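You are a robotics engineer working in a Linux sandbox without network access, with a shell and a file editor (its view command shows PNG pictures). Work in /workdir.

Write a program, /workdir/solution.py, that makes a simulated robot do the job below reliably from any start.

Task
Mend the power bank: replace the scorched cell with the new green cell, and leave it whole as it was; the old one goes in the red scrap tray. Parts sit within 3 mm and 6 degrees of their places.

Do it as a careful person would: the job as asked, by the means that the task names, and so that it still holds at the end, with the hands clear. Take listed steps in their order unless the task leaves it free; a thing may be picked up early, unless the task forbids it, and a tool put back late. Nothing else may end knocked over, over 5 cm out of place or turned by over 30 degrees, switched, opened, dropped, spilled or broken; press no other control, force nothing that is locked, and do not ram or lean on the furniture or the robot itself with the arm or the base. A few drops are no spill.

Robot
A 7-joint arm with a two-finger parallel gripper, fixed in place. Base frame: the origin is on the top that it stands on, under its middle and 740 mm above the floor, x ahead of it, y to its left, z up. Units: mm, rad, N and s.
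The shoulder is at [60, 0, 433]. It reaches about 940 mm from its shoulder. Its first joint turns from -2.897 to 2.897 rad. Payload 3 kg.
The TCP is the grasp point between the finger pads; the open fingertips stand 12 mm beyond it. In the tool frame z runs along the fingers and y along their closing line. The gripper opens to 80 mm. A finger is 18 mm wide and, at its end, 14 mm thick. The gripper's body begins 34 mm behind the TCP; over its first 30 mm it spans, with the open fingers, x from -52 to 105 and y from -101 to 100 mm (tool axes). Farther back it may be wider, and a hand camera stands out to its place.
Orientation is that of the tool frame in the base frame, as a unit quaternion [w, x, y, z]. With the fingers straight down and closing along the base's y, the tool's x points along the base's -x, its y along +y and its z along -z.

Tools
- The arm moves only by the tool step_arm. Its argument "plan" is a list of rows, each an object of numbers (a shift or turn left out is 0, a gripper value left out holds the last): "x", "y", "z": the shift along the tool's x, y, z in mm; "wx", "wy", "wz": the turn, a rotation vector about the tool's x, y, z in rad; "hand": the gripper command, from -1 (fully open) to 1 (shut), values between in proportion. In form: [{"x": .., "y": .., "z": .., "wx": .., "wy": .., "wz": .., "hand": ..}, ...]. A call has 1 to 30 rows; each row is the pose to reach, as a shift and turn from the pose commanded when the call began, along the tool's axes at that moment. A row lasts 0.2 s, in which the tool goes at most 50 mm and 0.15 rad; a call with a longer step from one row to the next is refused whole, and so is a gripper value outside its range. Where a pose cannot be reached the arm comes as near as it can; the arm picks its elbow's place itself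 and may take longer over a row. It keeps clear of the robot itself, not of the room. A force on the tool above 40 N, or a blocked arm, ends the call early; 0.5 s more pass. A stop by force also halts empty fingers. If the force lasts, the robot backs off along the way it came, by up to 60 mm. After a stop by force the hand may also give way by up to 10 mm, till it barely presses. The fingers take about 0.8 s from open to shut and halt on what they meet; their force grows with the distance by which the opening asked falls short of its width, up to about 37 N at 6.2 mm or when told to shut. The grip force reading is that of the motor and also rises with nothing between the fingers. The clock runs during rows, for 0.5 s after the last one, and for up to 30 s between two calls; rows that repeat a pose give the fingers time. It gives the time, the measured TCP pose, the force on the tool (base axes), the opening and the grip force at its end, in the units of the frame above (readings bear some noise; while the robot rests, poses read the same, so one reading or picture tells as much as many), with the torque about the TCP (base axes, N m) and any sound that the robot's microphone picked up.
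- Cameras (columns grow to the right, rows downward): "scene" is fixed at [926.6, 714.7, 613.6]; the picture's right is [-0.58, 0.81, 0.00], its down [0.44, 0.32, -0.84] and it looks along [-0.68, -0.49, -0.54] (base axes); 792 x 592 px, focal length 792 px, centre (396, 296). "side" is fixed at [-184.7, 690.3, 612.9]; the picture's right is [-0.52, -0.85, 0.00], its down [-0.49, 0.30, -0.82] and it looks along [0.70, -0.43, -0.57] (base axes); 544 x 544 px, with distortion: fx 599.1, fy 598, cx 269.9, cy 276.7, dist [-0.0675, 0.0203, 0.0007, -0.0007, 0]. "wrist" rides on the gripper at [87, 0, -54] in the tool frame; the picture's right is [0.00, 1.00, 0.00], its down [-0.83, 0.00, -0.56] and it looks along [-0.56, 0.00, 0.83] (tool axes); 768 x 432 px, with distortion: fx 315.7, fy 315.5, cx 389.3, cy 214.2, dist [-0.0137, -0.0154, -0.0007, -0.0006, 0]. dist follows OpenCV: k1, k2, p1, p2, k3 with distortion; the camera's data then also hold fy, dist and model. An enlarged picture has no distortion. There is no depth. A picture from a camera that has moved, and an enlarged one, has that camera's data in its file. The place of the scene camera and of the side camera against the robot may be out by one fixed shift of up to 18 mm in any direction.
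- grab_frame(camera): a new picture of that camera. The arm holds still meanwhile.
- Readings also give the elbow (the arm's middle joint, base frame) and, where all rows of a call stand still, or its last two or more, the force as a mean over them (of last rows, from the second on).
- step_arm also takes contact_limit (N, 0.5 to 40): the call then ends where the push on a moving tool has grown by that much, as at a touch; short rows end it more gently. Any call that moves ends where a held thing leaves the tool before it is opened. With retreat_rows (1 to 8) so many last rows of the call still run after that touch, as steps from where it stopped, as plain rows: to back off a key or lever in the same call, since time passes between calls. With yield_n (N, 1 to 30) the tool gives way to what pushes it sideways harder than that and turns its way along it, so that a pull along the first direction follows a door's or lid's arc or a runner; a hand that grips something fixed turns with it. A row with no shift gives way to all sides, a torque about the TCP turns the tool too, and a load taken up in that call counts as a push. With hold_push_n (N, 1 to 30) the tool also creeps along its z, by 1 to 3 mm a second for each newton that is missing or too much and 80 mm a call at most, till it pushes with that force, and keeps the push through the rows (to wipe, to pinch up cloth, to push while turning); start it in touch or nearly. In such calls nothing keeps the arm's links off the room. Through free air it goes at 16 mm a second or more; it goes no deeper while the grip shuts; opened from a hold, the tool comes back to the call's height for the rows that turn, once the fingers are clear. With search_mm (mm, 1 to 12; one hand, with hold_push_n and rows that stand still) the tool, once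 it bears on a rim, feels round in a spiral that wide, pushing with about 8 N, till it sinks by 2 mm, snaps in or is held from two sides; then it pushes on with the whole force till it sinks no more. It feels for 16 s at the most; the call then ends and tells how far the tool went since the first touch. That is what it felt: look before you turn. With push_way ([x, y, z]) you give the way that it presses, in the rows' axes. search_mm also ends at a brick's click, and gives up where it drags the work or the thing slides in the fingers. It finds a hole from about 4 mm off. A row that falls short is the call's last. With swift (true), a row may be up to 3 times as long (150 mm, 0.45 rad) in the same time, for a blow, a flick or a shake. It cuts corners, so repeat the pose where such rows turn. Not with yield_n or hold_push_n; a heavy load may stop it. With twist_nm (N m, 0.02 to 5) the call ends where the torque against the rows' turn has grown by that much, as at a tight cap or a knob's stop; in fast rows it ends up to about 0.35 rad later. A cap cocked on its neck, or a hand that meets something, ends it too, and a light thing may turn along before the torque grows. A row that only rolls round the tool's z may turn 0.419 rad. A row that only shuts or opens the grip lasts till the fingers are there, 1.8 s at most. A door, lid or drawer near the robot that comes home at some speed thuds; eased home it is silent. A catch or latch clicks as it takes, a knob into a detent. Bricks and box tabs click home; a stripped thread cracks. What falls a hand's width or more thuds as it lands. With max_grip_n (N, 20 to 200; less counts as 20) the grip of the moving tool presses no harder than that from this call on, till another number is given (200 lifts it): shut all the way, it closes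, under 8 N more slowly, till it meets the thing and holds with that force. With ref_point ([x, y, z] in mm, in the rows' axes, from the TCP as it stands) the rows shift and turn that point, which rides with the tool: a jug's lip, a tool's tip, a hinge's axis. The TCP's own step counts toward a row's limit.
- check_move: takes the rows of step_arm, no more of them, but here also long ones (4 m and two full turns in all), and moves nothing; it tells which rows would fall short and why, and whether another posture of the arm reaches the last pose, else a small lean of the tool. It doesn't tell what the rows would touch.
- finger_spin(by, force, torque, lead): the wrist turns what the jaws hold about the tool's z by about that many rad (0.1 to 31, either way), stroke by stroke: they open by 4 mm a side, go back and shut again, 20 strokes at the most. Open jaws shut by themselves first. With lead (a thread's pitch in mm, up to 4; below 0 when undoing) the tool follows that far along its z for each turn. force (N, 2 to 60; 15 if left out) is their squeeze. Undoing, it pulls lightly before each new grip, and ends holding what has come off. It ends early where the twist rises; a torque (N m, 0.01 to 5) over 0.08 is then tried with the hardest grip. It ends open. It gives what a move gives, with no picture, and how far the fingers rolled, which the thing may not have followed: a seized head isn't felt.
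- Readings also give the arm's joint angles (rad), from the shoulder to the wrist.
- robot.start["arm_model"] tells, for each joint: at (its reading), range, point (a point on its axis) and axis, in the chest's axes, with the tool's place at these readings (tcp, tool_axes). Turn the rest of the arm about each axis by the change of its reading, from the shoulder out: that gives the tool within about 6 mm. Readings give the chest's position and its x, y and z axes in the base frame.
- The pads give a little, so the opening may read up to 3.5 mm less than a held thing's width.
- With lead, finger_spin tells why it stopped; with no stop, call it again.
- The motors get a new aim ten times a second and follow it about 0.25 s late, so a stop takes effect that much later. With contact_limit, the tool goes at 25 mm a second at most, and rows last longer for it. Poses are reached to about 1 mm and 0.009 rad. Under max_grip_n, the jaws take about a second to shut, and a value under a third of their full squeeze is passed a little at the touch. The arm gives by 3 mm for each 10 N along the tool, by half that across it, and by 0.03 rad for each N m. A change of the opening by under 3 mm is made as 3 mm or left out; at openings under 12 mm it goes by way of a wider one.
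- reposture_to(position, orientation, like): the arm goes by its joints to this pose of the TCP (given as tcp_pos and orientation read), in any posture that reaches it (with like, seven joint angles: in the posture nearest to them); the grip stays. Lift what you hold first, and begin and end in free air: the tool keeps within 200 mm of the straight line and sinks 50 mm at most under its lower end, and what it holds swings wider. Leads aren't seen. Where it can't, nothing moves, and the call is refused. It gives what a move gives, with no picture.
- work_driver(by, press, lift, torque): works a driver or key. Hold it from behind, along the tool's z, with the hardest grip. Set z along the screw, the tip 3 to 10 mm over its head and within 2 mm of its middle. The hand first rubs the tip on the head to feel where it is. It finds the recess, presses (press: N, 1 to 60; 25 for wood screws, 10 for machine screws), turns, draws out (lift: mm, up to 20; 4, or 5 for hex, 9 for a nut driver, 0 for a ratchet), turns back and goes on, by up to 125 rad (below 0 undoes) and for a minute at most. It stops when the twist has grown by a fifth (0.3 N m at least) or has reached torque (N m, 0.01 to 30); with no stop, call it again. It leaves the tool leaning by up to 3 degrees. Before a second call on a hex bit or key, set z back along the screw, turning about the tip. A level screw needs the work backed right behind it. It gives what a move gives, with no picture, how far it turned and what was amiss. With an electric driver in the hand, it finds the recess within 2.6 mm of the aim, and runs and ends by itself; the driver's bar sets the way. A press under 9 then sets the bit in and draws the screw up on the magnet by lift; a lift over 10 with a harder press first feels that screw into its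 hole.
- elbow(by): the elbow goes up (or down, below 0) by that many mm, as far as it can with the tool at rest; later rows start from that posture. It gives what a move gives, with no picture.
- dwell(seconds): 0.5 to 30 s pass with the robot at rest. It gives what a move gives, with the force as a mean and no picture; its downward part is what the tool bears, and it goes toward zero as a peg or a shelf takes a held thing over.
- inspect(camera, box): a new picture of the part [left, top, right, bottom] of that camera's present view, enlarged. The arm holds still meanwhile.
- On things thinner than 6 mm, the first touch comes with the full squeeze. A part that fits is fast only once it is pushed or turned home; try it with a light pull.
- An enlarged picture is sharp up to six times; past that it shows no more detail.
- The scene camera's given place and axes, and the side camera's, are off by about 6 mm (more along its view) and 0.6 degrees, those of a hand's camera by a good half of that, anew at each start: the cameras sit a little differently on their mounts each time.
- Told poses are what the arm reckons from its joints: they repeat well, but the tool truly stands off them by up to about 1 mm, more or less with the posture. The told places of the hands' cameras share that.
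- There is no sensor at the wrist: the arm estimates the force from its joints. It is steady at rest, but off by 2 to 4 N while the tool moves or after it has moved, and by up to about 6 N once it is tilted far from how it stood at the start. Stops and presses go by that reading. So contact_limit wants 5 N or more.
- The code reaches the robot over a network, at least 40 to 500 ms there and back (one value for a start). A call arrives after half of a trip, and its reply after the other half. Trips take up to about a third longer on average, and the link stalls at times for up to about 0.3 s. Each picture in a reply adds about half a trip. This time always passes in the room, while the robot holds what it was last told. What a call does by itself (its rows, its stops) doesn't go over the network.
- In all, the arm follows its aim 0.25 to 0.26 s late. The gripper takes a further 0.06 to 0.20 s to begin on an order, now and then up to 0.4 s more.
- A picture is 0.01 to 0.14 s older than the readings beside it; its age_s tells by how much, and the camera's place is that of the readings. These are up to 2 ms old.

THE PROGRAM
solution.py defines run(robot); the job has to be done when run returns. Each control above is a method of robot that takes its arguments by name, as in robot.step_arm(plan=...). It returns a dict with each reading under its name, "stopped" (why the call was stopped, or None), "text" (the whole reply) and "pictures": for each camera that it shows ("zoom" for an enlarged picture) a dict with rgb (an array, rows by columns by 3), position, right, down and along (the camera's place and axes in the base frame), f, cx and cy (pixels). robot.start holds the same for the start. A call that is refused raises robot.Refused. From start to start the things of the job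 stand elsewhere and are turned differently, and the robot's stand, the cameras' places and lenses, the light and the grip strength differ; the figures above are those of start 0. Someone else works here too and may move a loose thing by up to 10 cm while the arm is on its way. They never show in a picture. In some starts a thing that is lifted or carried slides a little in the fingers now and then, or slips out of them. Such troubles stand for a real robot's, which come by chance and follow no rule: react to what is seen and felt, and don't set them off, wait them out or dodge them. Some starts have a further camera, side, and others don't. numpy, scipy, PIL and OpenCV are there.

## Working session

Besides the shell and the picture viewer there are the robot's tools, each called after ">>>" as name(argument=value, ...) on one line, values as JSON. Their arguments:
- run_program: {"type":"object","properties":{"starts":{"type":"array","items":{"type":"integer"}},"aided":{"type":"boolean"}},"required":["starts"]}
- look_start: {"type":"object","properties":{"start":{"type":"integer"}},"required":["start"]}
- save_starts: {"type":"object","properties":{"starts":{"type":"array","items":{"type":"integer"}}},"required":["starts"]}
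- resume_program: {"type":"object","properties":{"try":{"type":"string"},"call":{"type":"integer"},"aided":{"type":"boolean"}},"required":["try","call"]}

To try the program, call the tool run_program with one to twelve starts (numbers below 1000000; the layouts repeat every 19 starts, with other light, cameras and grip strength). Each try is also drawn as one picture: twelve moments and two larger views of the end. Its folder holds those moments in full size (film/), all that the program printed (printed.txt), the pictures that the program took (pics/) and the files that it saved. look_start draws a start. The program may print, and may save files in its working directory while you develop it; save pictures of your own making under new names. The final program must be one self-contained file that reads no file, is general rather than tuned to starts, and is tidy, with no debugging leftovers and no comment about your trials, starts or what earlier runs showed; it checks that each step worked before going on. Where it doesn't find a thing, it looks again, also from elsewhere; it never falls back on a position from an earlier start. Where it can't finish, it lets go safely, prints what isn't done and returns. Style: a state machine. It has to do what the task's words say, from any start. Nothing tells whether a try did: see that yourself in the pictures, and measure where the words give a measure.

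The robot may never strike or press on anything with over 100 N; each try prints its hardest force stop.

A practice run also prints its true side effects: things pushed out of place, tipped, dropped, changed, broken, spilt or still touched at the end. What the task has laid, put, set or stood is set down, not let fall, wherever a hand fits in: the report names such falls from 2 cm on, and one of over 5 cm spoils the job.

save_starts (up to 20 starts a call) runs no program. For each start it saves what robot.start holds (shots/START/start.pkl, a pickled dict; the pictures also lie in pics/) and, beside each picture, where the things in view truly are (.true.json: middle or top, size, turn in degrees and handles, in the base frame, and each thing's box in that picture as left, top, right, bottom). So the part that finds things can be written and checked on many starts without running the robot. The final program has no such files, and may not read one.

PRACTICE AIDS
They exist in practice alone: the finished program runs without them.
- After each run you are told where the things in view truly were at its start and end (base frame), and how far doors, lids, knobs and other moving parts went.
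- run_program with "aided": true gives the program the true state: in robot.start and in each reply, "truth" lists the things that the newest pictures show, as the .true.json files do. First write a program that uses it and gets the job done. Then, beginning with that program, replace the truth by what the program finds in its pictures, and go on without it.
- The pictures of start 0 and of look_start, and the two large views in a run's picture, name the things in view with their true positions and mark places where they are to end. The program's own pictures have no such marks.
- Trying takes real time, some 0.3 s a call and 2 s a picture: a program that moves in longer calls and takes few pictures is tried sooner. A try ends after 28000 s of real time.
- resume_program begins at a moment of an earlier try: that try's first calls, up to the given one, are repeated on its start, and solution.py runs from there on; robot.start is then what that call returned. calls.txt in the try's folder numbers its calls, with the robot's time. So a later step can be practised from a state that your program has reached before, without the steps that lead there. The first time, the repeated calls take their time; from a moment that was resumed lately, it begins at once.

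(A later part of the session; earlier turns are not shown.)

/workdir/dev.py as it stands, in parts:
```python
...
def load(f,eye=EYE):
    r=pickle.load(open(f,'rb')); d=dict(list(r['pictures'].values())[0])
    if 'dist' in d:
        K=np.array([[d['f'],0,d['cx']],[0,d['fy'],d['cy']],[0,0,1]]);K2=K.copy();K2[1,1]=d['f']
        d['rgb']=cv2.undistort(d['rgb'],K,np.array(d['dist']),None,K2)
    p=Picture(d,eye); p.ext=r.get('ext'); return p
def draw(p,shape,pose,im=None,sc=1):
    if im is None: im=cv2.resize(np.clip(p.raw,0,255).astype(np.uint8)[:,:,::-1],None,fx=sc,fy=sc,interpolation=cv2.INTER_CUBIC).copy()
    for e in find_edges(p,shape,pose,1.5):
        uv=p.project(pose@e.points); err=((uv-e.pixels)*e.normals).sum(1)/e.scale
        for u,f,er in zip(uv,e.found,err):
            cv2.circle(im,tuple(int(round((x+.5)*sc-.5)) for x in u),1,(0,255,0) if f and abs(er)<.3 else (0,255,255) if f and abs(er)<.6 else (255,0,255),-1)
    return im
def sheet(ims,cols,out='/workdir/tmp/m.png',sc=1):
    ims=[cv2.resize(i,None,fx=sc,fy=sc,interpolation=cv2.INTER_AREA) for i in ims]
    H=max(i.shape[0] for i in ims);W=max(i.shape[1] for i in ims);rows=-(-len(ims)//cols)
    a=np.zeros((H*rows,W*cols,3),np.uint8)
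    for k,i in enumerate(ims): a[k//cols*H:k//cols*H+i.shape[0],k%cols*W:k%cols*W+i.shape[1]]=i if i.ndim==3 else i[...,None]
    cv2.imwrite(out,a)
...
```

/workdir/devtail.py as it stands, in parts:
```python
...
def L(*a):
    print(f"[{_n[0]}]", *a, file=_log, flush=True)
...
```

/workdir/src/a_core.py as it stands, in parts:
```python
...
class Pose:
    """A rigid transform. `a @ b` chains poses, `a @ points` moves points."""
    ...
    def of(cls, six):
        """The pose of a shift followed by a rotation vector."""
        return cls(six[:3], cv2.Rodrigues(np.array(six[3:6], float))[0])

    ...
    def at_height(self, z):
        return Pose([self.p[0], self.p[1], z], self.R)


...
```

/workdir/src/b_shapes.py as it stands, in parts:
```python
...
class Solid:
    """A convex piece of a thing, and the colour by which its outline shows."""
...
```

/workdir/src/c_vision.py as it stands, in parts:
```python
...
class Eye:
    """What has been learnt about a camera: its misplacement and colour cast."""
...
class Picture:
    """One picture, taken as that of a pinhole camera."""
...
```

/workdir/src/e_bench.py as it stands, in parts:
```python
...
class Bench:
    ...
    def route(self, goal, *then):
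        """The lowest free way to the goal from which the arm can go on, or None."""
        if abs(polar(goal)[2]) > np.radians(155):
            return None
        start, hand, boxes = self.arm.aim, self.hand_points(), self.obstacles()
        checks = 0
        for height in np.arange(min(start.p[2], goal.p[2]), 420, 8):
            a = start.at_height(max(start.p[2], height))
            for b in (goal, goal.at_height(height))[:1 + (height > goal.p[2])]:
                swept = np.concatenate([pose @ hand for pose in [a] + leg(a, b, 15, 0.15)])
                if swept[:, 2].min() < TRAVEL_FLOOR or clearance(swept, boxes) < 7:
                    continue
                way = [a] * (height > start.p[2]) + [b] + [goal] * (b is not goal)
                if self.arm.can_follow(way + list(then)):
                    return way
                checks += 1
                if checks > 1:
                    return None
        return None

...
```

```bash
        if self.is_cell(part):
            arm.hold = rolled_up(arm.hold, -UP)
        return np.linalg.norm(before @ part.points[[0, -1]] - arm.hold @ part.points[[0, -1]], axis=1).max()

    def grasp_pose(self, pose, grip):
        return pose @ grip.pose @ Pose(-self.arm.offset)

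    def approach(self, part, grips, in_bank=False):
        """Go to just above the part, for the first grip that is free and in reach."""
        boxes = [] if in_bank else self.obstacles(part)
        for gap in (4, 1):
            for grip in grips:
                grasp = self.grasp_pose(part.pose, grip)
                hover = grasp @ Pose([0, 0, -HOVER])
                if min(self.room_for_hand(pose @ Pose(self.arm.offset), grip.opening, boxes)
                       + 3 * (gap > 1) * 0 for pose in [hover] + leg(hover, grasp, 8, 1)) < gap:
                    continue
                way = self.route(hover, grasp)
                if way:
                    self.arm.follow(*way)
                    return grip
        raise Setback(f"there is no way to grip the {part.name}")

    def grasp(self, part, grip):
        """From above the part: go down round it and shut the fingers."""
        arm, grasp = self.arm, self.grasp_pose(part.pose, grip)
        arm.jaws(grip.opening)
        back = grasp @ Pose([0, 0, -np.clip(FINGERTIP + 4 - (grip.pose.inverse @ part.points)[:, 2].min(), 8, HOVER)])
        arm.settle(back, 0.45)
        arm.feel(grasp.p - back.p, 7, 3)
        if np.linalg.norm(arm.pose.p - grasp.p) > 2:
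            raise Setback(f"the fingers met something on the way to the {part.name}")
        arm.settle(grasp, 0.5)
        arm.jaws(0)
        if abs(arm.width - grip.width) > 3:
            arm.jaws(grip.opening)
            raise Setback(f"the fingers missed the {part.name}")
        part.width = arm.width
        arm.load, arm.hold = part, self.grasp_pose(Pose(), grip).inverse
        arm.follow(arm.pose)

    def lift(self, height):
        """Draw the held part straight up, out of its catch if it has one."""
        self.arm.step([self.arm.aim + UP * z for z in np.arange(1, 9) * 1.5])
        self.arm.follow(self.arm.aim + UP * (height - 12))
        self.measure_hold()

    def take(self, part, grips):
        """Pick up a part that lies loose."""
        self.find(part)
        if self.is_cell(part):
            part.pose = rolled_up(part.pose)
        grip = self.approach(part, grips)
        self.confirm(part)
        if self.is_cell(part):
            part.pose = rolled_up(part.pose)
        self.grasp(part, grip)
        self.lift(TRAVEL_FLOOR - MAT + 3)
        return grip

    def carry(self, pose, height):
        """Bring the held part to so high over the pose. Tells whether there is a way."""
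        tool = pose @ self.arm.hold.inverse
        way = self.route(tool + UP * height, tool)
        if way:
            self.arm.follow(*way)
        return bool(way)

    def set_down(self, pose, opening):
        """From above the pose: lower the held part till it bears, and let go."""
        arm, part = self.arm, self.arm.load
        tool = pose @ arm.hold.inverse
        arm.follow(Pose([*tool.p[:2], arm.aim.p[2]], tool.R))
        touched = arm.feel(UP * (tool.p[2] + 6 - arm.aim.p[2]), 7, 5)
        if not touched:
            arm.feel(-UP * 14, 5)
        if arm.pose.p[2] > tool.p[2] + 9:
            arm.follow(arm.aim + UP * 30)
            raise Setback(f"something is in the way of the {part.name}")
        arm.step([arm.pose + UP * 0.3])
        arm.release(opening)
        arm.follow(arm.aim @ Pose([0, 0, -HOVER]))

    def park(self):
        """Set the held part down on a free place of the board."""
        arm, part = self.arm, self.arm.load
        now = arm.pose @ arm.hold
        lengthwise = wrap(now.yaw - self.bank.yaw, np.pi) - wrap(now.yaw - self.bank.yaw)
        stance = turn(z=-lengthwise)
        tried = []
        for pose in self.free_places(part, stance):
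            if len(tried) > 15:
                break
            if all(apart(pose, other)[0] > 35 or apart(pose, other)[1] > 1 for other in tried):
                if self.carry(pose, TRAVEL_FLOOR - MAT + 3):
                    self.measure_hold()
                    self.set_down(pose, min(part.width + 14, WIDE_OPEN))
                    return
                tried.append(pose)
        raise Setback(f"there is no place for the {part.name}")


class Job(Handling):
    """The state machine. Each state does one step and names the next one."""

    STEPS = {
        "survey": "finding the power bank",
        "calibrate": "measuring the power bank",
        "take_stock": "finding the new cell and the scrap tray",
        "remove_lid": "taking off the lid",
        "read_bay": "telling which cell is scorched",
        "remove_strap": "taking off the strap",
        "scrap_old_cell": "putting the scorched cell in the scrap tray",
        "insert_new_cell": "putting in the new cell",
        "fit_strap": "putting the strap back",
        "fit_lid": "putting the lid back",
        "final_check": "checking the result",
    }
    TRIES = 6

    def __init__(self, robot):
        super().__init__(Arm(robot))
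        self.robot = robot
        self.seat = None                # that of the scorched cell

    def run(self):
        state, setbacks = "survey", Counter()
        while state != "done" and setbacks[state] < self.TRIES:
            try:
                state = getattr(self, state)()
            except (Setback, self.robot.Refused) as trouble:
                print(f"While {self.STEPS[state]}: {trouble}.")
                setbacks[state] += 1
                self.back_off()
        self.withdraw()
        if state == "done":
            print("The power bank is mended and the scorched cell is in the scrap tray.")
        else:
            names = list(self.STEPS)
            print("Not done:", "; ".join(self.STEPS[name] for name in names[names.index(state):]))

    def back_off(self):
        """After a setback: rise clear of everything, keeping what is held."""
        arm = self.arm
        lowest = (arm.pose @ self.hand_points())[:, 2].min()
        if lowest < 70:
            with suppress(Setback, self.robot.Refused):
                arm.follow(arm.pose @ Pose([0, 0, -min(70 - lowest, 25)]) + UP * max(45 - lowest, 0))

    def withdraw(self):
        """Set down whatever is still held, and take the hand away."""
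        for _ in range(3):
            with suppress(Setback, self.robot.Refused):
                if self.arm.load:
                    self.park()
                if self.bank is not None:
                    self.view(self.bank.p, 300, pitch=0.2)
                return
            self.back_off()

    # The states, in their order.

    def survey(self):
        arm = self.arm
        arm.follow(arm.aim.at_height(max(arm.aim.p[2], 350)))
        arm.jaws(WIDE_OPEN)
        for rough in self.sightings():
            bearing = polar(rough)[1]
            above = arm.vantage(rough.p, 250, bearing, 0.45)
            arm.follow(above.at_height(arm.aim.p[2]), above)
            picture = arm.look(rough.p + box_points((-130, -130, 0), (130, 130, 0), 300))
            for guess in spot_closed_bank(picture):
                fit = fit_shape([picture], LID, guess, [10, 10, 5, 0, 0, 0.2], 12)
                if fit.support > 0.5 and self.adopt_bank(picture, fit.pose):
                    return "calibrate"
            arm.follow(arm.aim.at_height(350))
        raise Setback("no power bank is in sight")

    def sightings(self):
        """Rough places of the lid: from the fixed cameras, then from a sweep of the hand's."""
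        for name in ("scene", "side"):
            if name in self.robot.start["pictures"]:
                data = self.robot.grab_frame(camera=name)["pictures"][name]
                yield from spot_closed_bank(Picture(data, Eye()))[:1]
        for bearing in np.radians([30, -30, 80, -80]):
            target = np.r_[SHOULDER + 450 * np.array([np.cos(bearing), np.sin(bearing)]), 0]
            self.arm.follow(self.arm.vantage(target, 480, bearing, 0.45))
            yield from spot_closed_bank(self.arm.look())[:1]

    def adopt_bank(self, picture, lid):
        """Take the white of the lid as neutral, and its charge dots as the USB end."""
        white = np.median(picture.sample(picture.raw, picture.project(
            lid @ box_points((-50, -24, 0), (50, 24, 0), 6))), 0)
        dark = []
        for way in (Pose(), HALF_TURN):
            patch = (lid @ way) @ box_points((-40.5, -11, 0), (-35, 11, 0), 0.7)
            colours = picture.sample(picture.raw, picture.project(patch)) / white
            dark.append(np.percentile(colours[:, 2] - colours[:, 0], 90))
        if max(dark) < 0.05 + min(dark):
            return False
        self.arm.eye.gain = white.mean() / white
        self.lid.pose = lid @ (Pose() if dark[0] > dark[1] else HALF_TURN)
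        self.board = self.bank = self.lid.pose @ LID_HOME.inverse
        return True

    def calibrate(self):
        """Fit the hand camera's error and the bank's pose to views from all round."""
        pictures, bearing = [], polar(self.bank)[1]
        for twist, pitch, sidestep, distance in CALIBRATION_VIEWS:
            yaw = bearing + np.pi / 4 + twist
            target = (self.bank @ LID_HOME).p + turn(z=yaw) @ [0, sidestep, 0]
            self.view(target, distance, yaw, pitch)
            pictures.append(self.arm.look(self.bank @ box_points((-85, -50, MAT), (85, 50, 50), 200)))
        fit = Fit(self.bank, 0)
        for reach in (9, 2):
            fit = fit_shape(pictures, CLOSED_BANK, fit.pose,
                            [5, 5, 4, 0, 0, 0.05, 4, 4, 4, 0.01, 0.01, 0.01], reach)
        if fit.support < 0.6:
            self.arm.eye.error = Pose()
            self.find_bank()
            raise Setback("the views of the bank don't agree")
        self.board = self.bank = fit.pose
        self.lid.pose = self.bank @ LID_HOME
        return "take_stock"

    def take_stock(self):
        for picture in self.overviews():
            for part in (self.new, self.tray):
                if part.pose is None:
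                    fits = self.candidates(picture, part, self.board, (380, 240), 2.0)
                    if fits and fits[0].support > 0.5:
                        part.pose = fits[0].pose
            if self.new.pose is not None and self.tray.pose is not None:
                return "remove_lid"
        raise Setback("one of them is not in sight")

    def remove_lid(self):
        self.remove(self.lid, LID_HOME, LID_GRIPS, 32)
        return "read_bay"

    def read_bay(self):
        self.view(self.bank @ [5, 0, 45], 170)
        picture = self.arm.look(self.bank @ VISE[0].points)
        wrapper = box_points((-18, -6, 7), (0, 6, 7), 1.5)
        green = [picture.sample(picture.colour("green"),
                                picture.project((self.bank @ seat) @ wrapper)).mean() for seat in SEATS]
        if abs(green[0] - green[1]) < 0.15:
            self.track_bank()
            raise Setback("the cells look alike")
        self.seat = SEATS[int(np.argmin(green))]
        self.old.pose = self.bank @ self.seat
        self.strap.pose, self.strap.view = self.bank @ STRAP_HOME, picture
        return "remove_strap"

    def remove_strap(self):
        self.remove(self.strap, STRAP_HOME, STRAP_GRIPS, 18)
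        return "scrap_old_cell"

    def remove(self, part, home, grips, height):
        """Pull a part off the bank and park it."""
        if not self.arm.load:
            if apart(part.pose, self.bank @ home)[0] < 1.5:
                grip = self.approach(part, self.handy(grips), in_bank=True)
                self.track_bank()
                self.confirm(part)
                self.grasp(part, grip)
                self.measure_hold()
                self.arm.offset[1] = self.arm.hold.p[1]
                self.lift(height)
            else:
                self.find(part)
                if not self.over_bank(part):
                    return
                self.take(part, grips)
        self.park()
        self.confirm(part)

    def handy(self, grips):
        """Grips on a part in the bank, sorted by how little they twist the wrist."""
        return sorted(grips, key=lambda grip: abs(polar(self.bank @ grip.pose)[2]))

    def scrap_old_cell(self):
        arm, old = self.arm, self.old
        if not arm.load:
            self.find(self.tray)
            if apart(old.pose, self.bank @ self.seat)[0] < 1.5:
                self.draw_old_cell()
            else:
                self.find(old)
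                if self.in_tray():
                    return "insert_new_cell"
                self.take(old, loose_cell_grips())
        else:
            self.find(self.tray)
        level = self.tray.pose @ Pose([0, 0, TRAY_FLOOR + CELL_RADIUS])
        poses = sorted((flat(*level.p, level.yaw + yaw) for yaw in (0, np.pi)),
                       key=lambda pose: abs(polar(pose @ arm.hold.inverse)[2] - polar(arm.aim)[2]))
        pose = next((pose for pose in poses if self.carry(pose, 34)), None)
        if pose is None:
            raise Setback("the scrap tray is out of reach")
        self.measure_hold()
        self.confirm(self.tray)
        self.set_down(pose, old.width + 9)
        return "insert_new_cell"

    def in_tray(self):
        x, y, z = self.tray.pose.inverse @ self.old.pose.p
        return abs(x) < 50 and abs(y) < 28 and z < 22

    def draw_old_cell(self):
        """Take the scorched cell out of its seat, after feeling how deep it lies."""
        arm, old = self.arm, self.old
        grip = self.approach(old, self.handy(bay_grips(np.sign(self.seat.p[1]))), in_bank=True)
        self.track_bank()
        old.pose = self.bank @ self.seat
        grasp = self.grasp_pose(old.pose, grip)
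        touch = grasp @ Pose([0, 0, -BAY_DEPTH - CELL_RADIUS])
        arm.jaws(0)
        arm.follow(touch @ Pose([0, 0, -5]))
        if arm.feel(touch.R[:, 2] * 10, 5, 1.0):
            arm.offset[2] -= np.clip((touch.inverse @ arm.pose).p[2], -2, 2)
        arm.follow(touch @ Pose([0, 0, -6]))
        self.grasp(old, grip)
        self.lift(22)

    def insert_new_cell(self):
        arm, new = self.arm, self.new
        side = np.sign(self.seat.p[1])
        if not arm.load:
            grips = loose_cell_grips()
            usable = [grip for grip in grips if grip.final and abs(polar(self.bank @ grip.pose)[2]) < 2.6]
            self.take(new, usable + [grip._replace(final=False) for grip in grips if grip not in usable])
        hold = arm.hold.inverse
        lean = turn(x=-side * BAY_LEAN)
        if (abs(arm.hold.R[0, 0]) < 0.97 or abs(hold.p[0] - BAY_GRIP_X) > 7
                or not self.carry(self.bank @ self.seat @ lean, 26)):
            self.park()
            return "insert_new_cell"
        self.measure_hold()
        self.track_bank()
        tool = self.bank @ self.seat @ lean @ arm.hold.inverse
        depth = FINGERTIP + arm.offset[2] - arm.hold.p[2]
        short = max(depth - BAY_DEPTH, 0)
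        arm.settle(tool + UP * 16)
        arm.feel(-UP * (16 - short), 5)
        arm.step([arm.pose + UP * 0.3])
        arm.release(BAY_OPENING)
        arm.follow(arm.aim @ Pose([0, 0, -HOVER]))
        new.pose = self.bank @ self.seat
        self.find(new)
        distance, angle = apart(new.pose, self.bank @ self.seat)
        if distance > 2 or angle > 0.07:
            raise Setback("the new cell is not in its seat")
        return "fit_strap"

    def fit_strap(self):
        self.refit(self.strap, STRAP_HOME, STRAP_GRIPS, 20, 10)
        return "fit_lid"

    def fit_lid(self):
        self.refit(self.lid, LID_HOME, LID_GRIPS, 34, 15)
        return "final_check"

    def refit(self, part, home, grips, height, guided):
        """Put a parked part back, and press it till it snaps.

        It is carried `height` over its place, and meets the bank no more than
        `guided` over it.
        """
        arm = self.arm
        if not arm.load:
            self.take(part, self.handy(grips))
        if not self.carry(self.bank @ home, height):
            raise Setback("the bank is out of reach")
        self.measure_hold()
        self.track_bank()
        tool = self.bank @ home @ arm.hold.inverse
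        arm.heard.clear()
        arm.settle(tool + UP * guided, 0.25)
        arm.feel(-UP * (guided + 3), 7)
        if arm.pose.p[2] > tool.p[2] + 3:
            arm.follow(tool + UP * height)
            raise Setback(f"the {part.name} caught on the way down")
        arm.feel(-UP * 13, 20, 1.0)
        arm.step([arm.pose + UP * 0.3])
        arm.release(grips[0].opening)
        arm.follow(arm.aim + UP * HOVER)
        self.confirm(part)
        if "snap" not in arm.heard:
            print("no snap")

    def final_check(self):
        self.find(self.tray)
        return "done"


def run(robot):
    Job(robot).run()
E
sed -i 's/^from collections import Counter, namedtuple/from collections import Counter, namedtuple\nfrom contextlib import suppress/' src/a_core.py
cat > devtail.py <<'E'


# ---- dev instrumentation (not part of the final program)
import functools, pickle, traceback, time as _time
np.set_printoptions(suppress=True, precision=2, linewidth=200)
_log = open("log.txt", "w"); _n = [0]; _job = [None]
def L(*a):
    print(f"[{_n[0]}]", *a, file=_log, flush=True)
def _six(p):
    j = _job[0]
    if j is not None and j.board is not None: p = j.board.inverse @ p
    return np.r_[p.p, np.degrees(Rotation.from_matrix(p.R).as_euler("xyz"))].round(2).tolist()
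class _Robot:
    def __init__(s, r): s.r = r; s.start = r.start; s.Refused = r.Refused
    def __getattr__(s, name):
        f = getattr(s.r, name)
        def call(**k):
            _n[0] += 1
            r = f(**k)
            if name == "step_arm":
                extra = [x[:150] for x in r["text"].split("\n") if not x.startswith(("time_s", "tcp_pos", "orientation", "contact_force", "torque", "grip_w", "grasp_f", "joint a", "elbow", "chest", "joints allow", "mean f", "stops so"))]
                L("   step", len(k["plan"]), {a: b for a, b in k.items() if a != "plan"} or "", "t", r["time_s"], r["tcp_pos"], "F", r["contact_force"], "T", r["torque"], "w", r["grip_width"], extra or "")
            elif name == "check_move" and "short" in r["text"]: L("   check", r["text"][:150])
            return r
        return call
_fit = fit_shape
def fit_shape(pictures, shape, guess, freedom, reach=6.0):
    f = _fit(pictures, shape, guess, freedom, reach)
    L("  fit", shape[0].colour, [getattr(p, "n", 0) for p in pictures], _six(f.pose), "sup %.2f" % f.support)
    _fits.append(([getattr(p, "n", 0) for p in pictures], [(s.points, s.colour) for s in shape], f.pose.six, guess.six, f.support, pictures[0].eye.error.six, pictures[0].eye.gain))
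    return f
_fits = []; _screens = {}
_look = Arm.look
def _look2(self, points=None):
    p = _look(self, points); p.n = _n[0]
    _screens[p.n] = [(s.points, q.six) for s, q in p.screens]
    return p
Arm.look = _look2
def _trace(cls, name):
    f = getattr(cls, name)
    @functools.wraps(f)
    def g(self, *a, **k):
        L(name.upper() if name in Job.STEPS else " " + name, *[x.name for x in a if isinstance(x, Part)])
        try: r = f(self, *a, **k)
        except Setback as e:
            if name in Job.STEPS: L("SETBACK", e)
            raise
        if name == "measure_hold": L("  hold", self.arm.hold.p.round(2), np.degrees(Rotation.from_matrix((self.arm.hold @ HAND_DOWN).R).as_euler("xyz")), "shift %.2f" % r)
        if name == "calibrate": L("  cal", self.arm.eye.error.six * [1, 1, 1, 1e3, 1e3, 1e3], self.bank.p, np.degrees(self.bank.yaw), self.arm.eye.gain)
        if name == "draw_old_cell": L("  offset", self.arm.offset, "side", self.seat.p[1])
        if name == "approach": L("  grip", r.pose.six.round(2), r[1:])
        return r
    setattr(cls, name, g)
for _k in list(Job.STEPS) + ["measure_hold", "draw_old_cell", "approach", "grasp", "take", "park", "find", "confirm", "track_bank", "set_down", "back_off", "find_bank", "press_home", "nudge"]:
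    if hasattr(Job, _k): _trace(Job, _k)
def run(robot):
    j = _job[0] = Job(_Robot(robot))
    try: j.run()
    except Exception: L(traceback.format_exc()); print(traceback.format_exc()[-600:])
    pickle.dump((_fits, _screens), open("fits.pkl", "wb"))
E
cat > build.sh <<'E'
#!/bin/bash
cd /workdir; cat src/[a-y]_*.py > solution.py; [ "$1" = final ] || cat devtail.py >> solution.py; python3 -m py_compile solution.py && wc -l solution.py
E
chmod +x build.sh; ./build.sh
```

```text
1372 solution.py
```

>>> run_program(starts=[0])

```text
start 0: the program ran to its end; ended at 6 s after 4 calls; force stops 0; side effects: none; picture: runs/015_start0/film.png
truly, at the start (base frame, mm): green cell middle [235.0, 282.0, 15.0], turned 173.0 degrees; power bank lid middle [475.0, 280.0, 49.0], turned -180.0 degrees; red scrap tray top [290.0, 365.0, 10.0], turned -180.0 degrees; scrap tray middle [290.0, 365.0, 19.0], turned -180.0 degrees; clamped power bank middle [475.0, 280.0, 29.0], turned -180.0 degrees
truly, at the end (base frame, mm): green cell middle [235.0, 282.0, 15.0], turned 173.0 degrees; power bank lid middle [475.0, 280.0, 49.0], turned -180.0 degrees; red scrap tray top [290.0, 365.0, 10.0], turned -180.0 degrees; clamped power bank middle [475.0, 280.0, 29.0], turned -180.0 degrees; blue job board middle [475.0, 265.0, 9.0], turned -180.0 degrees; scrap tray middle [290.0, 365.0, 19.0], turned -180.0 degrees; power bank leaflet middle [397.0, -27.0, 133.0], turned 171.0 degrees
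 ~~~~~^^
  File "solution.py", line 1044, in run
    state = getattr(self, state)()
  File "solution.py", line 1356, in g
    try: r = f(self, *a, **k)
             ~^^^^^^^^^^^^^^^
  File "solution.py", line 1126, in calibrate
    self.view(target, distance, yaw, pitch)
    ~~~~~~~~~^^^^^^^^^^^^^^^^^^^^^^^^^^^^^^
  File "solution.py", line 754, in view
    way = self.route(pose)
  File "solution.py", line 726, in route
    way = [a] * (height > start.p[2]) + [b] + [goal] * (b is not goal)
          ~~~~^~~~~~~~~~~~~~~~~~~~~~~
TypeError: can't multiply sequence by non-int of type 'numpy.bool'
```

```bash
cd /workdir && python3 - <<'E'
s=open('src/e_bench.py').read()
s=s.replace('''            for b in (goal, goal.at_height(height))[:1 + (height > goal.p[2])]:
''','''            for b in [goal, goal.at_height(height)] if height > goal.p[2] else [goal]:
''').replace('''way = [a] * (height > start.p[2]) + [b] + [goal] * (b is not goal)''','''way = ([a] if height > start.p[2] else []) + ([goal] if b is goal else [b, goal])''')
open('src/e_bench.py','w').write(s)
s=open('src/f_job.py').read()
s=s.replace('''                       + 3 * (gap > 1) * 0 for pose in''','''                       for pose in''')
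open('src/f_job.py','w').write(s)
s=open('devtail.py').read()
s=s.replace('''            return r
        return call''','''            tr = {t["name"]: (t.get("centre"), t["yaw"], t.get("tilt")) for t in r.get("truth") or [] if t["name"] not in ("blue job board", "power bank leaflet", "red scrap tray")}
            if name == "inspect":
                new = {a: b for a, b in tr.items() if _seen.get(a) != b}; _seen.update(tr)
                if new: L("   TRUTH", new)
            return r
        return call''').replace("_fits = []; ","_seen = {}; _fits = []; ")
open('devtail.py','w').write(s)
E
./build.sh; wc -l src/*
```

```text
1376 solution.py
   82 src/a_core.py
   85 src/b_shapes.py
  237 src/c_vision.py
  176 src/d_arm.py
  200 src/e_bench.py
  532 src/f_job.py
 1312 total
```

>>> run_program(starts=[0], aided=true)

```text
start 0: the program ran to its end; ended at 204 s after 169 calls; force stops 0; side effects: none; picture: runs/016_start0/film.png
truly, at the start (base frame, mm): green cell middle [235.0, 282.0, 15.0], turned 173.0 degrees; power bank lid middle [475.0, 280.0, 49.0], turned -180.0 degrees; red scrap tray top [290.0, 365.0, 10.0], turned -180.0 degrees; scrap tray middle [290.0, 365.0, 19.0], turned -180.0 degrees; clamped power bank middle [475.0, 280.0, 29.0], turned -180.0 degrees
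truly, at the end (base frame, mm): green cell middle [491.0, 264.0, 45.0], turned 180.0 degrees; green cell middle [491.0, 295.0, 45.0], turned 180.0 degrees; cell strap middle [689.0, 200.0, 14.0], turned 179.0 degrees; power bank lid middle [654.0, 358.0, 20.0], turned 179.0 degrees; scorched cell middle [290.0, 362.0, 19.0], turned -180.0 degrees; red scrap tray top [290.0, 365.0, 10.0], turned -180.0 degrees; clamped power bank middle [475.0, 280.0, 29.0], turned 180.0 degrees; blue job board middle [475.0, 265.0, 9.0], turned -180.0 degrees; scrap tray middle [290.0, 365.0, 19.0], turned -180.0 degrees; power bank leaflet middle [397.0, -27.0, 133.0], turned 171.0 degrees
While putting in the new cell: the new cell is not in its seat.
While putting in the new cell: there is no way to grip the new cell.
While putting in the new cell: there is no way to grip the new cell.
While putting in the new cell: there is no way to grip the new cell.
While putting in the new cell: there is no way to grip the new cell.
While putting in the new cell: there is no way to grip the new cell.
Not done: putting in the new cell; putting the strap back; putting the lid back; checking the result
```

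```bash
cd /workdir && grep -v "   step" runs/016_start0/log.txt | cut -c1-190 | head -130
```

```text
[0] SURVEY
[4]    TRUTH {'green cell': ([235.0, 282.0, 15.0], 173.0, 0), 'power bank lid': ([475.0, 280.0, 49.0], -180.0, 0), 'clamped power bank': ([475.0, 280.0, 29.0], -180.0, 0), 'scrap tray': ([29
[4]   fit white [4] [474.22, 278.87, 61.53, 0.0, 0.0, -0.41] sup 0.96
[4] CALIBRATE
[25]   fit unblue [7, 10, 13, 16, 19, 22, 25] [1.38, 1.74, 1.83, 0.0, 0.0, 0.45] sup 0.96
[25]   fit unblue [7, 10, 13, 16, 19, 22, 25] [1.39, 1.74, 1.85, 0.0, 0.0, 0.45] sup 0.96
[25]   cal [-0.34  3.19 -2.06  4.4   3.62 -6.83] [475.61 280.6    0.38] 0.03526964835283645 [0.92 1.   1.1 ]
[25] TAKE_STOCK
[28]   fit green [28] [-234.89, 1.04, 22.12, -0.01, -0.24, -6.32] sup 0.78
[28]   fit green [28] [-224.48, -0.23, 22.53, -0.04, -1.36, 173.33] sup 0.59
[28]   fit green [28] [-248.6, 2.63, 21.14, -0.04, -1.39, -6.45] sup 0.44
[28]   fit red [28] [-183.38, 83.17, 8.55, 1.39, -1.4, -0.47] sup 0.99
[28]   fit red [28] [-168.55, 82.82, 9.03, 0.19, 0.67, 0.19] sup 0.47
[28]   fit red [28] [-206.26, 83.01, 8.55, 0.03, -1.91, -0.73] sup 0.48
[28] REMOVE_LID
[28]  approach lid
[30]   grip [  0.     0.   -10.     0.     3.14   0.  ] (58.6, 74, True)
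[30]  track_bank
[31]   fit unblue [31] [0.18, 0.18, 0.0, 0.0, 0.0, 0.02] sup 1.00
[31]  confirm lid
[32]   fit white [32] [0.41, 0.25, 62.67, -0.22, 0.1, -0.04] sup 0.98
[32]  grasp lid
[39]  measure_hold
[40]    TRUTH {'power bank lid': ([475.0, 280.0, 49.0], 180.0, 0), 'clamped power bank': ([475.0, 280.0, 29.0], 180.0, 0), 'scrap tray': ([290.0, 365.0, 19.0], 180.0, 0)}
[40]   fit white [40] [0.49, 0.4, 63.01, -0.17, 0.05, -0.07] sup 1.00
[40]   hold [  0.28   1.22 -10.2 ] [-0.29  0.16  0.04] shift 1.37
[42]  measure_hold
[43]    TRUTH {'power bank lid': ([475.0, 279.0, 81.0], 180.0, 0)}
[43]   fit white [43] [0.87, -0.18, 94.29, -0.31, 0.08, -0.07] sup 0.97
[43]   hold [ 0.1   1.02 -9.98] [-0.26  0.2   0.04] shift 0.38
[43]  park
[45]  measure_hold
[46]    TRUTH {'power bank lid': ([644.0, 305.0, 57.0], 180.0, 0)}
[46]   fit white [46] [169.81, 24.6, 70.19, -0.1, 0.07, -0.04] sup 0.74
[46]   hold [ 0.03  1.04 -9.88] [-0.25  0.42 -0.  ] shift 0.33
[46]  set_down
[52]  confirm lid
[53]    TRUTH {'power bank lid': ([645.0, 305.0, 20.0], 180.0, 0)}
[53]   fit white [53] [170.26, 24.55, 33.69, -0.15, 0.37, -0.06] sup 0.98
[53] READ_BAY
[56]    TRUTH {'cell strap': ([506.0, 280.0, 53.0], 180.0, 0), 'scorched cell': ([491.0, 295.0, 45.0], 180.0, 0)}
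[56] REMOVE_STRAP
[56]  approach strap
[58]   grip [0.   0.   4.3  0.   3.14 0.  ] (47.0, 60, True)
[58]  track_bank
[59]   fit unblue [59] [0.24, -0.16, 0.0, 0.0, 0.0, -0.15] sup 1.00
[59]  confirm strap
[60]   fit orange [60, 56] [31.88, -0.03, 59.38, 0.48, 1.59, 0.55] sup 0.94
[60]  grasp strap
[72]  measure_hold
[73]   fit orange [73] [31.91, 0.1, 59.65, 0.43, 1.02, 0.85] sup 0.88
[73]   hold [-0.15  1.09  4.37] [-0.07 -0.58 -0.19] shift 0.33
[75]  measure_hold
[76]    TRUTH {'cell strap': ([506.0, 280.0, 70.0], -180.0, 0)}
[76]   fit orange [76] [32.21, -0.36, 77.54, 0.44, 1.33, 0.9] sup 0.95
[76]   hold [-0.25  0.73  4.18] [-0.08 -0.27 -0.24] shift 0.39
[76]  park
[78]  measure_hold
[79]    TRUTH {'cell strap': ([689.0, 200.0, 52.0], 179.0, 1)}
[79]   fit orange [79] [214.82, -79.71, 58.0, 0.21, -0.51, -0.06] sup 0.94
[79]   hold [-0.21  0.9   4.83] [ 0.02 -0.86 -0.21] shift 0.63
[79]  set_down
[85]  confirm strap
[86]    TRUTH {'cell strap': ([689.0, 200.0, 14.0], 179.0, 0), 'scrap tray': ([290.0, 365.0, 19.0], -180.0, 0)}
[86]   fit orange [86] [215.22, -80.16, 19.94, -0.17, 1.28, -0.77] sup 0.97
[86] SCRAP_OLD_CELL
[86]  find scrap tray
[89]    TRUTH {'power bank lid': ([654.0, 358.0, 20.0], 179.0, 0)}
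[89]   fit red [89] [-184.73, 85.25, 5.89, 0.08, 0.65, -0.01] sup 1.00
[89]  draw_old_cell
[89]  approach scorched cell
[91]   grip [-4.    3.48  8.62 -0.    3.08 -0.6 ] (17.0, 22.5, True)
[91]  track_bank
[92]   fit unblue [92] [-0.12, 0.22, 0.0, 0.0, 0.0, -0.12] sup 1.00
[96]  grasp scorched cell
[109]  measure_hold
[110]    TRUTH {'scorched cell': ([491.0, 295.0, 67.0], -180.0, 1)}
[110]   fit brown [110] [17.47, 15.29, 65.71, 0.21, 0.37, 0.11] sup 0.75
[110]   hold [-5.62  1.23  9.83] [ 0.    0.09 -0.11] shift 4.18
[110]   offset [0.   1.09 0.21] side 15.5
[112]  measure_hold
[113]    TRUTH {'scorched cell': ([289.0, 365.0, 54.0], -180.0, 22)}
[113]   fit brown [113] [-183.28, 85.15, 51.23, -0.12, -0.75, 0.17] sup 0.47
[113]   fit brown [113] [-183.69, 85.18, 51.48, -0.12, -0.6, 0.16] sup 0.48
[113]   fit brown [113] [-185.27, 85.28, 52.48, -0.09, -0.04, 0.16] sup 0.52
[113]   fit brown [113] [-182.78, 85.14, 50.92, -0.14, -0.93, 0.18] sup 0.48
[113]   hold [-5.45  1.37 10.26] [-0.    0.19 -0.08] shift 0.45
[113]  confirm scrap tray
[114]   fit red [114, 89] [-184.75, 85.37, 5.66, 0.22, 0.01, -0.05] sup 0.98
[114]  set_down
[120] INSERT_NEW_CELL
[120]  take new cell
[120]  find new cell
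[123]    TRUTH {'scorched cell': ([290.0, 362.0, 19.0], -180.0, 37)}
[123]   fit green [123] [-239.44, 2.36, 12.13, -0.01, 0.31, -6.91] sup 0.94
[123]  approach new cell
[125]   grip [-4.    0.    7.    0.    3.14  0.  ] (17.0, 32, True)
[125]  confirm new cell
[126]   fit green [126, 123] [-239.26, 2.29, 13.45, -0.0, -0.11, -6.97] sup 0.96
[126]  grasp new cell
[135]  measure_hold
[136]    TRUTH {'green cell': ([235.0, 282.0, 52.0], 173.0, 1)}
[136]   fit green [136] [-237.88, 2.6, 50.2, 0.02, -0.33, -7.13] sup 0.82
[136]   hold [-5.76  1.36  7.56] [0.   0.01 0.21] shift 1.86
[138]  measure_hold
[139]    TRUTH {'green cell': ([489.0, 295.0, 72.0], 180.0, 21)}
[139]   fit green [139] [15.07, 15.72, 70.41, -22.02, 0.36, -0.48] sup 0.74
[139]   hold [-4.91  1.44  6.94] [0.   0.17 0.34] shift 1.08
[139]  track_bank
[140]   fit unblue [140] [-0.3, 0.66, 0.0, 0.0, 0.0, -0.16] sup 0.92
[149]  find new cell
[152]    TRUTH {'green cell': ([491.0, 295.0, 45.0], 180.0, 2)}
[152]   fit green [152] [15.69, 15.03, 47.67, -0.02, 3.84, -0.73] sup 0.80
[152] SETBACK the new cell is not in its seat
[152]  back_off
[152] INSERT_NEW_CELL
[152]  take new cell
[152]  find new cell
[155]   fit green [155] [16.08, 15.06, 52.12, 0.0, 1.25, -0.24] sup 0.75
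[155]  approach new cell
[155] SETBACK there is no way to grip the new cell
[155]  back_off
[155] INSERT_NEW_CELL
[155]  take new cell
[155]  find new cell
[158]   fit green [158] [16.1, 15.13, 53.03, 0.0, 4.11, -0.18] sup 0.75
[158]   fit green [158] [14.55, -22.42, 15.17, -0.04, 4.55, -1.15] sup 0.43
[158]   fit green [158] [14.1, 13.11, 15.86, 0.0, -1.05, -0.2] sup 0.44
[158]   fit green [158] [33.29, 12.94, 14.41, 0.01, -2.1, 179.63] sup 0.34
[158]  approach new cell
```

```bash
cd /workdir && cat >> dev.py <<'E'
def runpic(run,n,err=None,gain=None):
    d=glob.glob(f'/workdir/runs/{run}*/')[0]
    fits,screens=pickle.load(open(d+'fits.pkl','rb'))
    eye=Eye(); eye.error=Pose.of(fits[-1][5]); eye.gain=fits[-1][6]
    f=glob.glob(d+'pics/%03d_zoom.png'%n)[0]; data=json.load(open(f[:-4]+'.json')); data['rgb']=cv2.imread(f)[:,:,::-1]
    scr=[(Solid(p),Pose.of(q)) for p,q in screens[n]]
    p=Picture(data,eye,scr); p.n=n; p.fits=[f for f in fits if f[0][0]==n]; return p
def showfits(run,ns,cols=3,sc=.66):
    ims=[]
    for n in ns:
        p=runpic(run,n); p.screens=p.screens[:2]
        if p.fits:
            f=max(p.fits,key=lambda f:f[4]); im=draw(p,[Solid(a,b) for a,b in f[1]],Pose.of(f[2]))
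        else: im=np.clip(p.raw,0,255).astype(np.uint8)[:,:,::-1].copy()
        cv2.putText(im,str(n),(5,25),0,.9,(0,255,255),2); ims.append(im)
    sheet(ims,cols,sc=sc)
E
cat > sf.py <<'E'
exec(open('/workdir/dev.py').read())
ns=[int(a) for a in sys.argv[2:]]
showfits(sys.argv[1],ns,2 if len(ns)<=4 else 3,1 if len(ns)<=4 else .66)
E
ls runs/016_start0/pics | head -8; python3 sf.py 016 110 136 139 152; sed -n '/^\[79\]/,/^\[89\]/p' runs/016_start0/log.txt | cut -c1-200
```

```text
000_scene.json
000_scene.png
000_side.json
000_side.png
000_wrist.json
000_wrist.png
002_scene.json
002_scene.png
[79]    TRUTH {'cell strap': ([689.0, 200.0, 52.0], 179.0, 1)}
[79]   fit orange [79] [214.82, -79.71, 58.0, 0.21, -0.51, -0.06] sup 0.94
[79]   hold [-0.21  0.9   4.83] [ 0.02 -0.86 -0.21] shift 0.63
[79]  set_down
[80]    step 2  t 94.2 [690.2, 199.8, 62.9] F [-0.3, -0.6, 1.1] T [-0.04, -0.07, -0.03] w 47.0 
[81]    step 7 {'contact_limit': 7} t 96.3 [690.5, 199.5, 32.6] F [0.1, -1.5, 0.0] T [0.03, -0.01, 0.05] w 47.0 
[82]    step 10 {'contact_limit': 5} t 98.5 [690.3, 199.4, 25.7] F [0.5, 0.0, 2.4] T [-0.03, 0.11, 0.01] w 47.0 ["stopped in row 7: the force on the tool changed by as much as was asked; the commanded
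[83]    step 1  t 99.5 [690.3, 199.5, 25.7] F [0.5, 0.3, 2.2] T [-0.04, 0.1, 0.0] w 47.0 
[84]    step 1  t 100.6 [690.4, 199.5, 25.7] F [1.4, -0.3, 1.5] T [0.01, 0.14, 0.01] w 61.1 
[85]    step 3  t 102.0 [691.1, 199.9, 70.9] F [0.6, 0.6, 0.2] T [-0.19, -0.01, -0.17] w 61.1 
[85]  confirm strap
[86]    TRUTH {'cell strap': ([689.0, 200.0, 14.0], 179.0, 0), 'scrap tray': ([290.0, 365.0, 19.0], -180.0, 0)}
[86]   fit orange [86] [215.22, -80.16, 19.94, -0.17, 1.28, -0.77] sup 0.97
[86] SCRAP_OLD_CELL
[86]  find scrap tray
[88]    step 13  t 105.9 [324.6, 364.8, 109.7] F [1.0, -1.2, -0.1] T [-0.04, 0.22, -0.1] w 61.1 
[89]    TRUTH {'power bank lid': ([654.0, 358.0, 20.0], 179.0, 0)}Traceback (most recent call last):
  File "/workdir/sf.py", line 3, in <module>
    showfits(sys.argv[1],ns,2 if len(ns)<=4 else 3,1 if len(ns)<=4 else .66)
    ~~~~~~~~^^^^^^^^^^^^^^^^^^^^^^^^^^^^^^^^^^^^^^^^^^^^^^^^^^^^^^^^^^^^^^^^
  File "<string>", line 51, in showfits
  File "<string>", line 45, in runpic
IndexError: list index out of range
```

View /workdir/tmp/m.png

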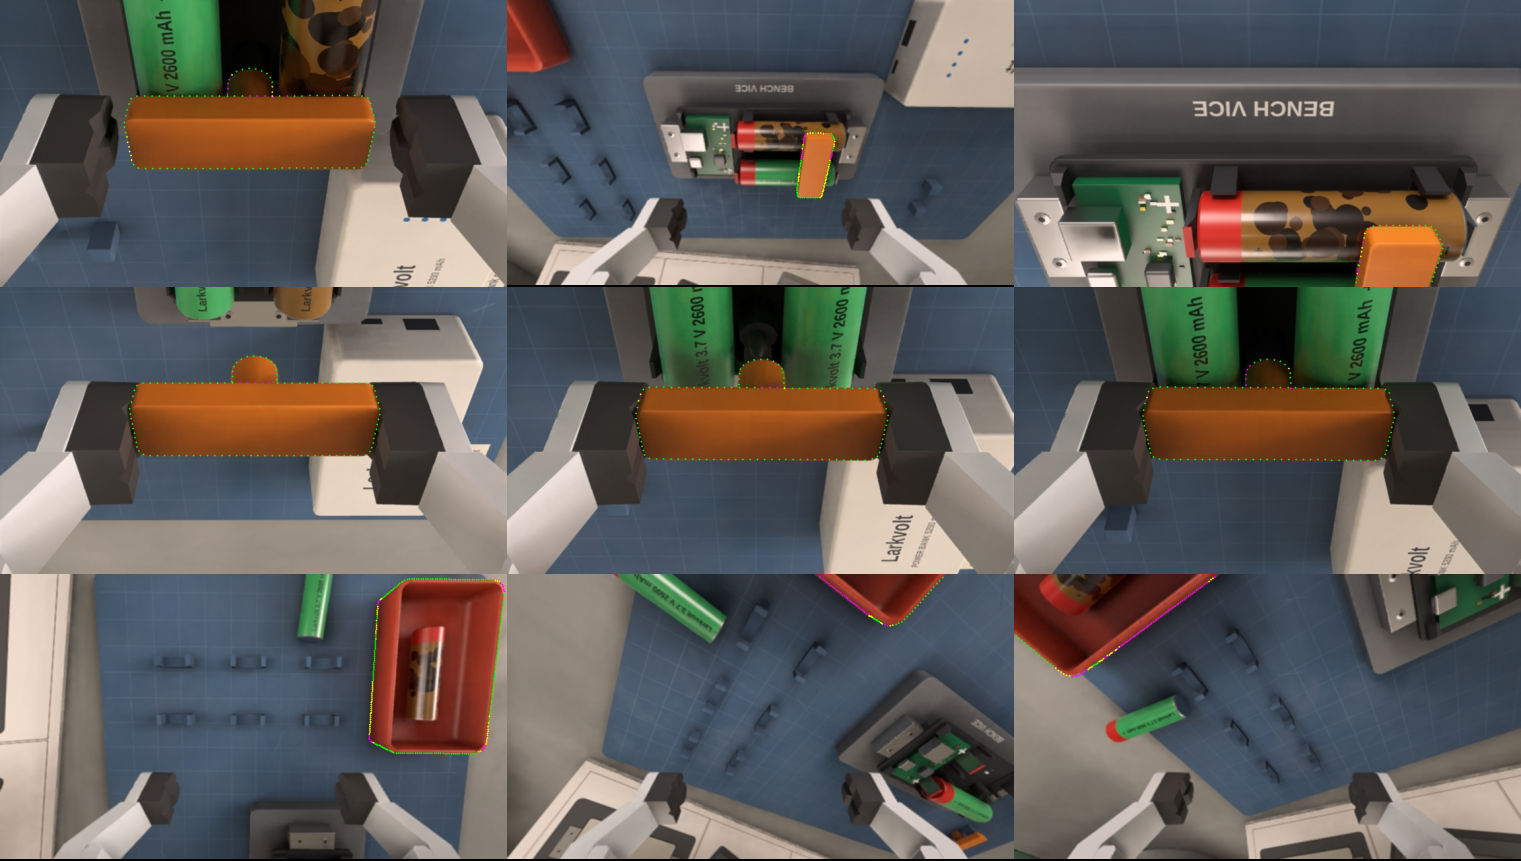

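```bash
cd /workdir && ls runs/016_start0/pics | grep png | tr '\n' ' '; grep -c . runs/016_start0/calls.txt; sed -n '105,112p' runs/016_start0/calls.txt
```

```text
000_scene.png 000_side.png 000_wrist.png 002_scene.png 004_zoom.png 008_zoom.png 011_zoom.png 015_zoom.png 018_zoom.png 022_zoom.png 025_zoom.png 029_zoom.png 032_zoom.png 037_zoom.png 038_zoom.png 047_zoom.png 051_zoom.png 054_zoom.png 063_zoom.png 067_zoom.png 070_zoom.png 071_zoom.png 087_zoom.png 090_zoom.png 094_zoom.png 103_zoom.png 106_zoom.png 110_zoom.png 131_zoom.png 134_zoom.png 135_zoom.png 146_zoom.png 149_zoom.png 161_zoom.png 164_zoom.png 165_zoom.png 179_zoom.png 182_zoom.png 185_zoom.png 189_zoom.png 192_zoom.png 195_zoom.png 169
105 124.8 s step_arm
106 125.9 s step_arm
107 127.0 s step_arm
108 129.4 s step_arm
109 130.5 s step_arm
110 130.7 s inspect
111 131.2 s check_move
112 134.6 s step_arm
```

```bash
cd /workdir && sed -i "s#f=glob.glob(d+'pics/%03d_zoom.png'%n)\[0\]#f=sorted(glob.glob(d+'pics/*_zoom.png'),key=lambda f:int(f.split('/')[-1].split('_')[0]))[sorted(screens).index(n)-len(screens)]#" dev.py && python3 sf.py 016 110 136 139 152
```

```text
(no output)
```

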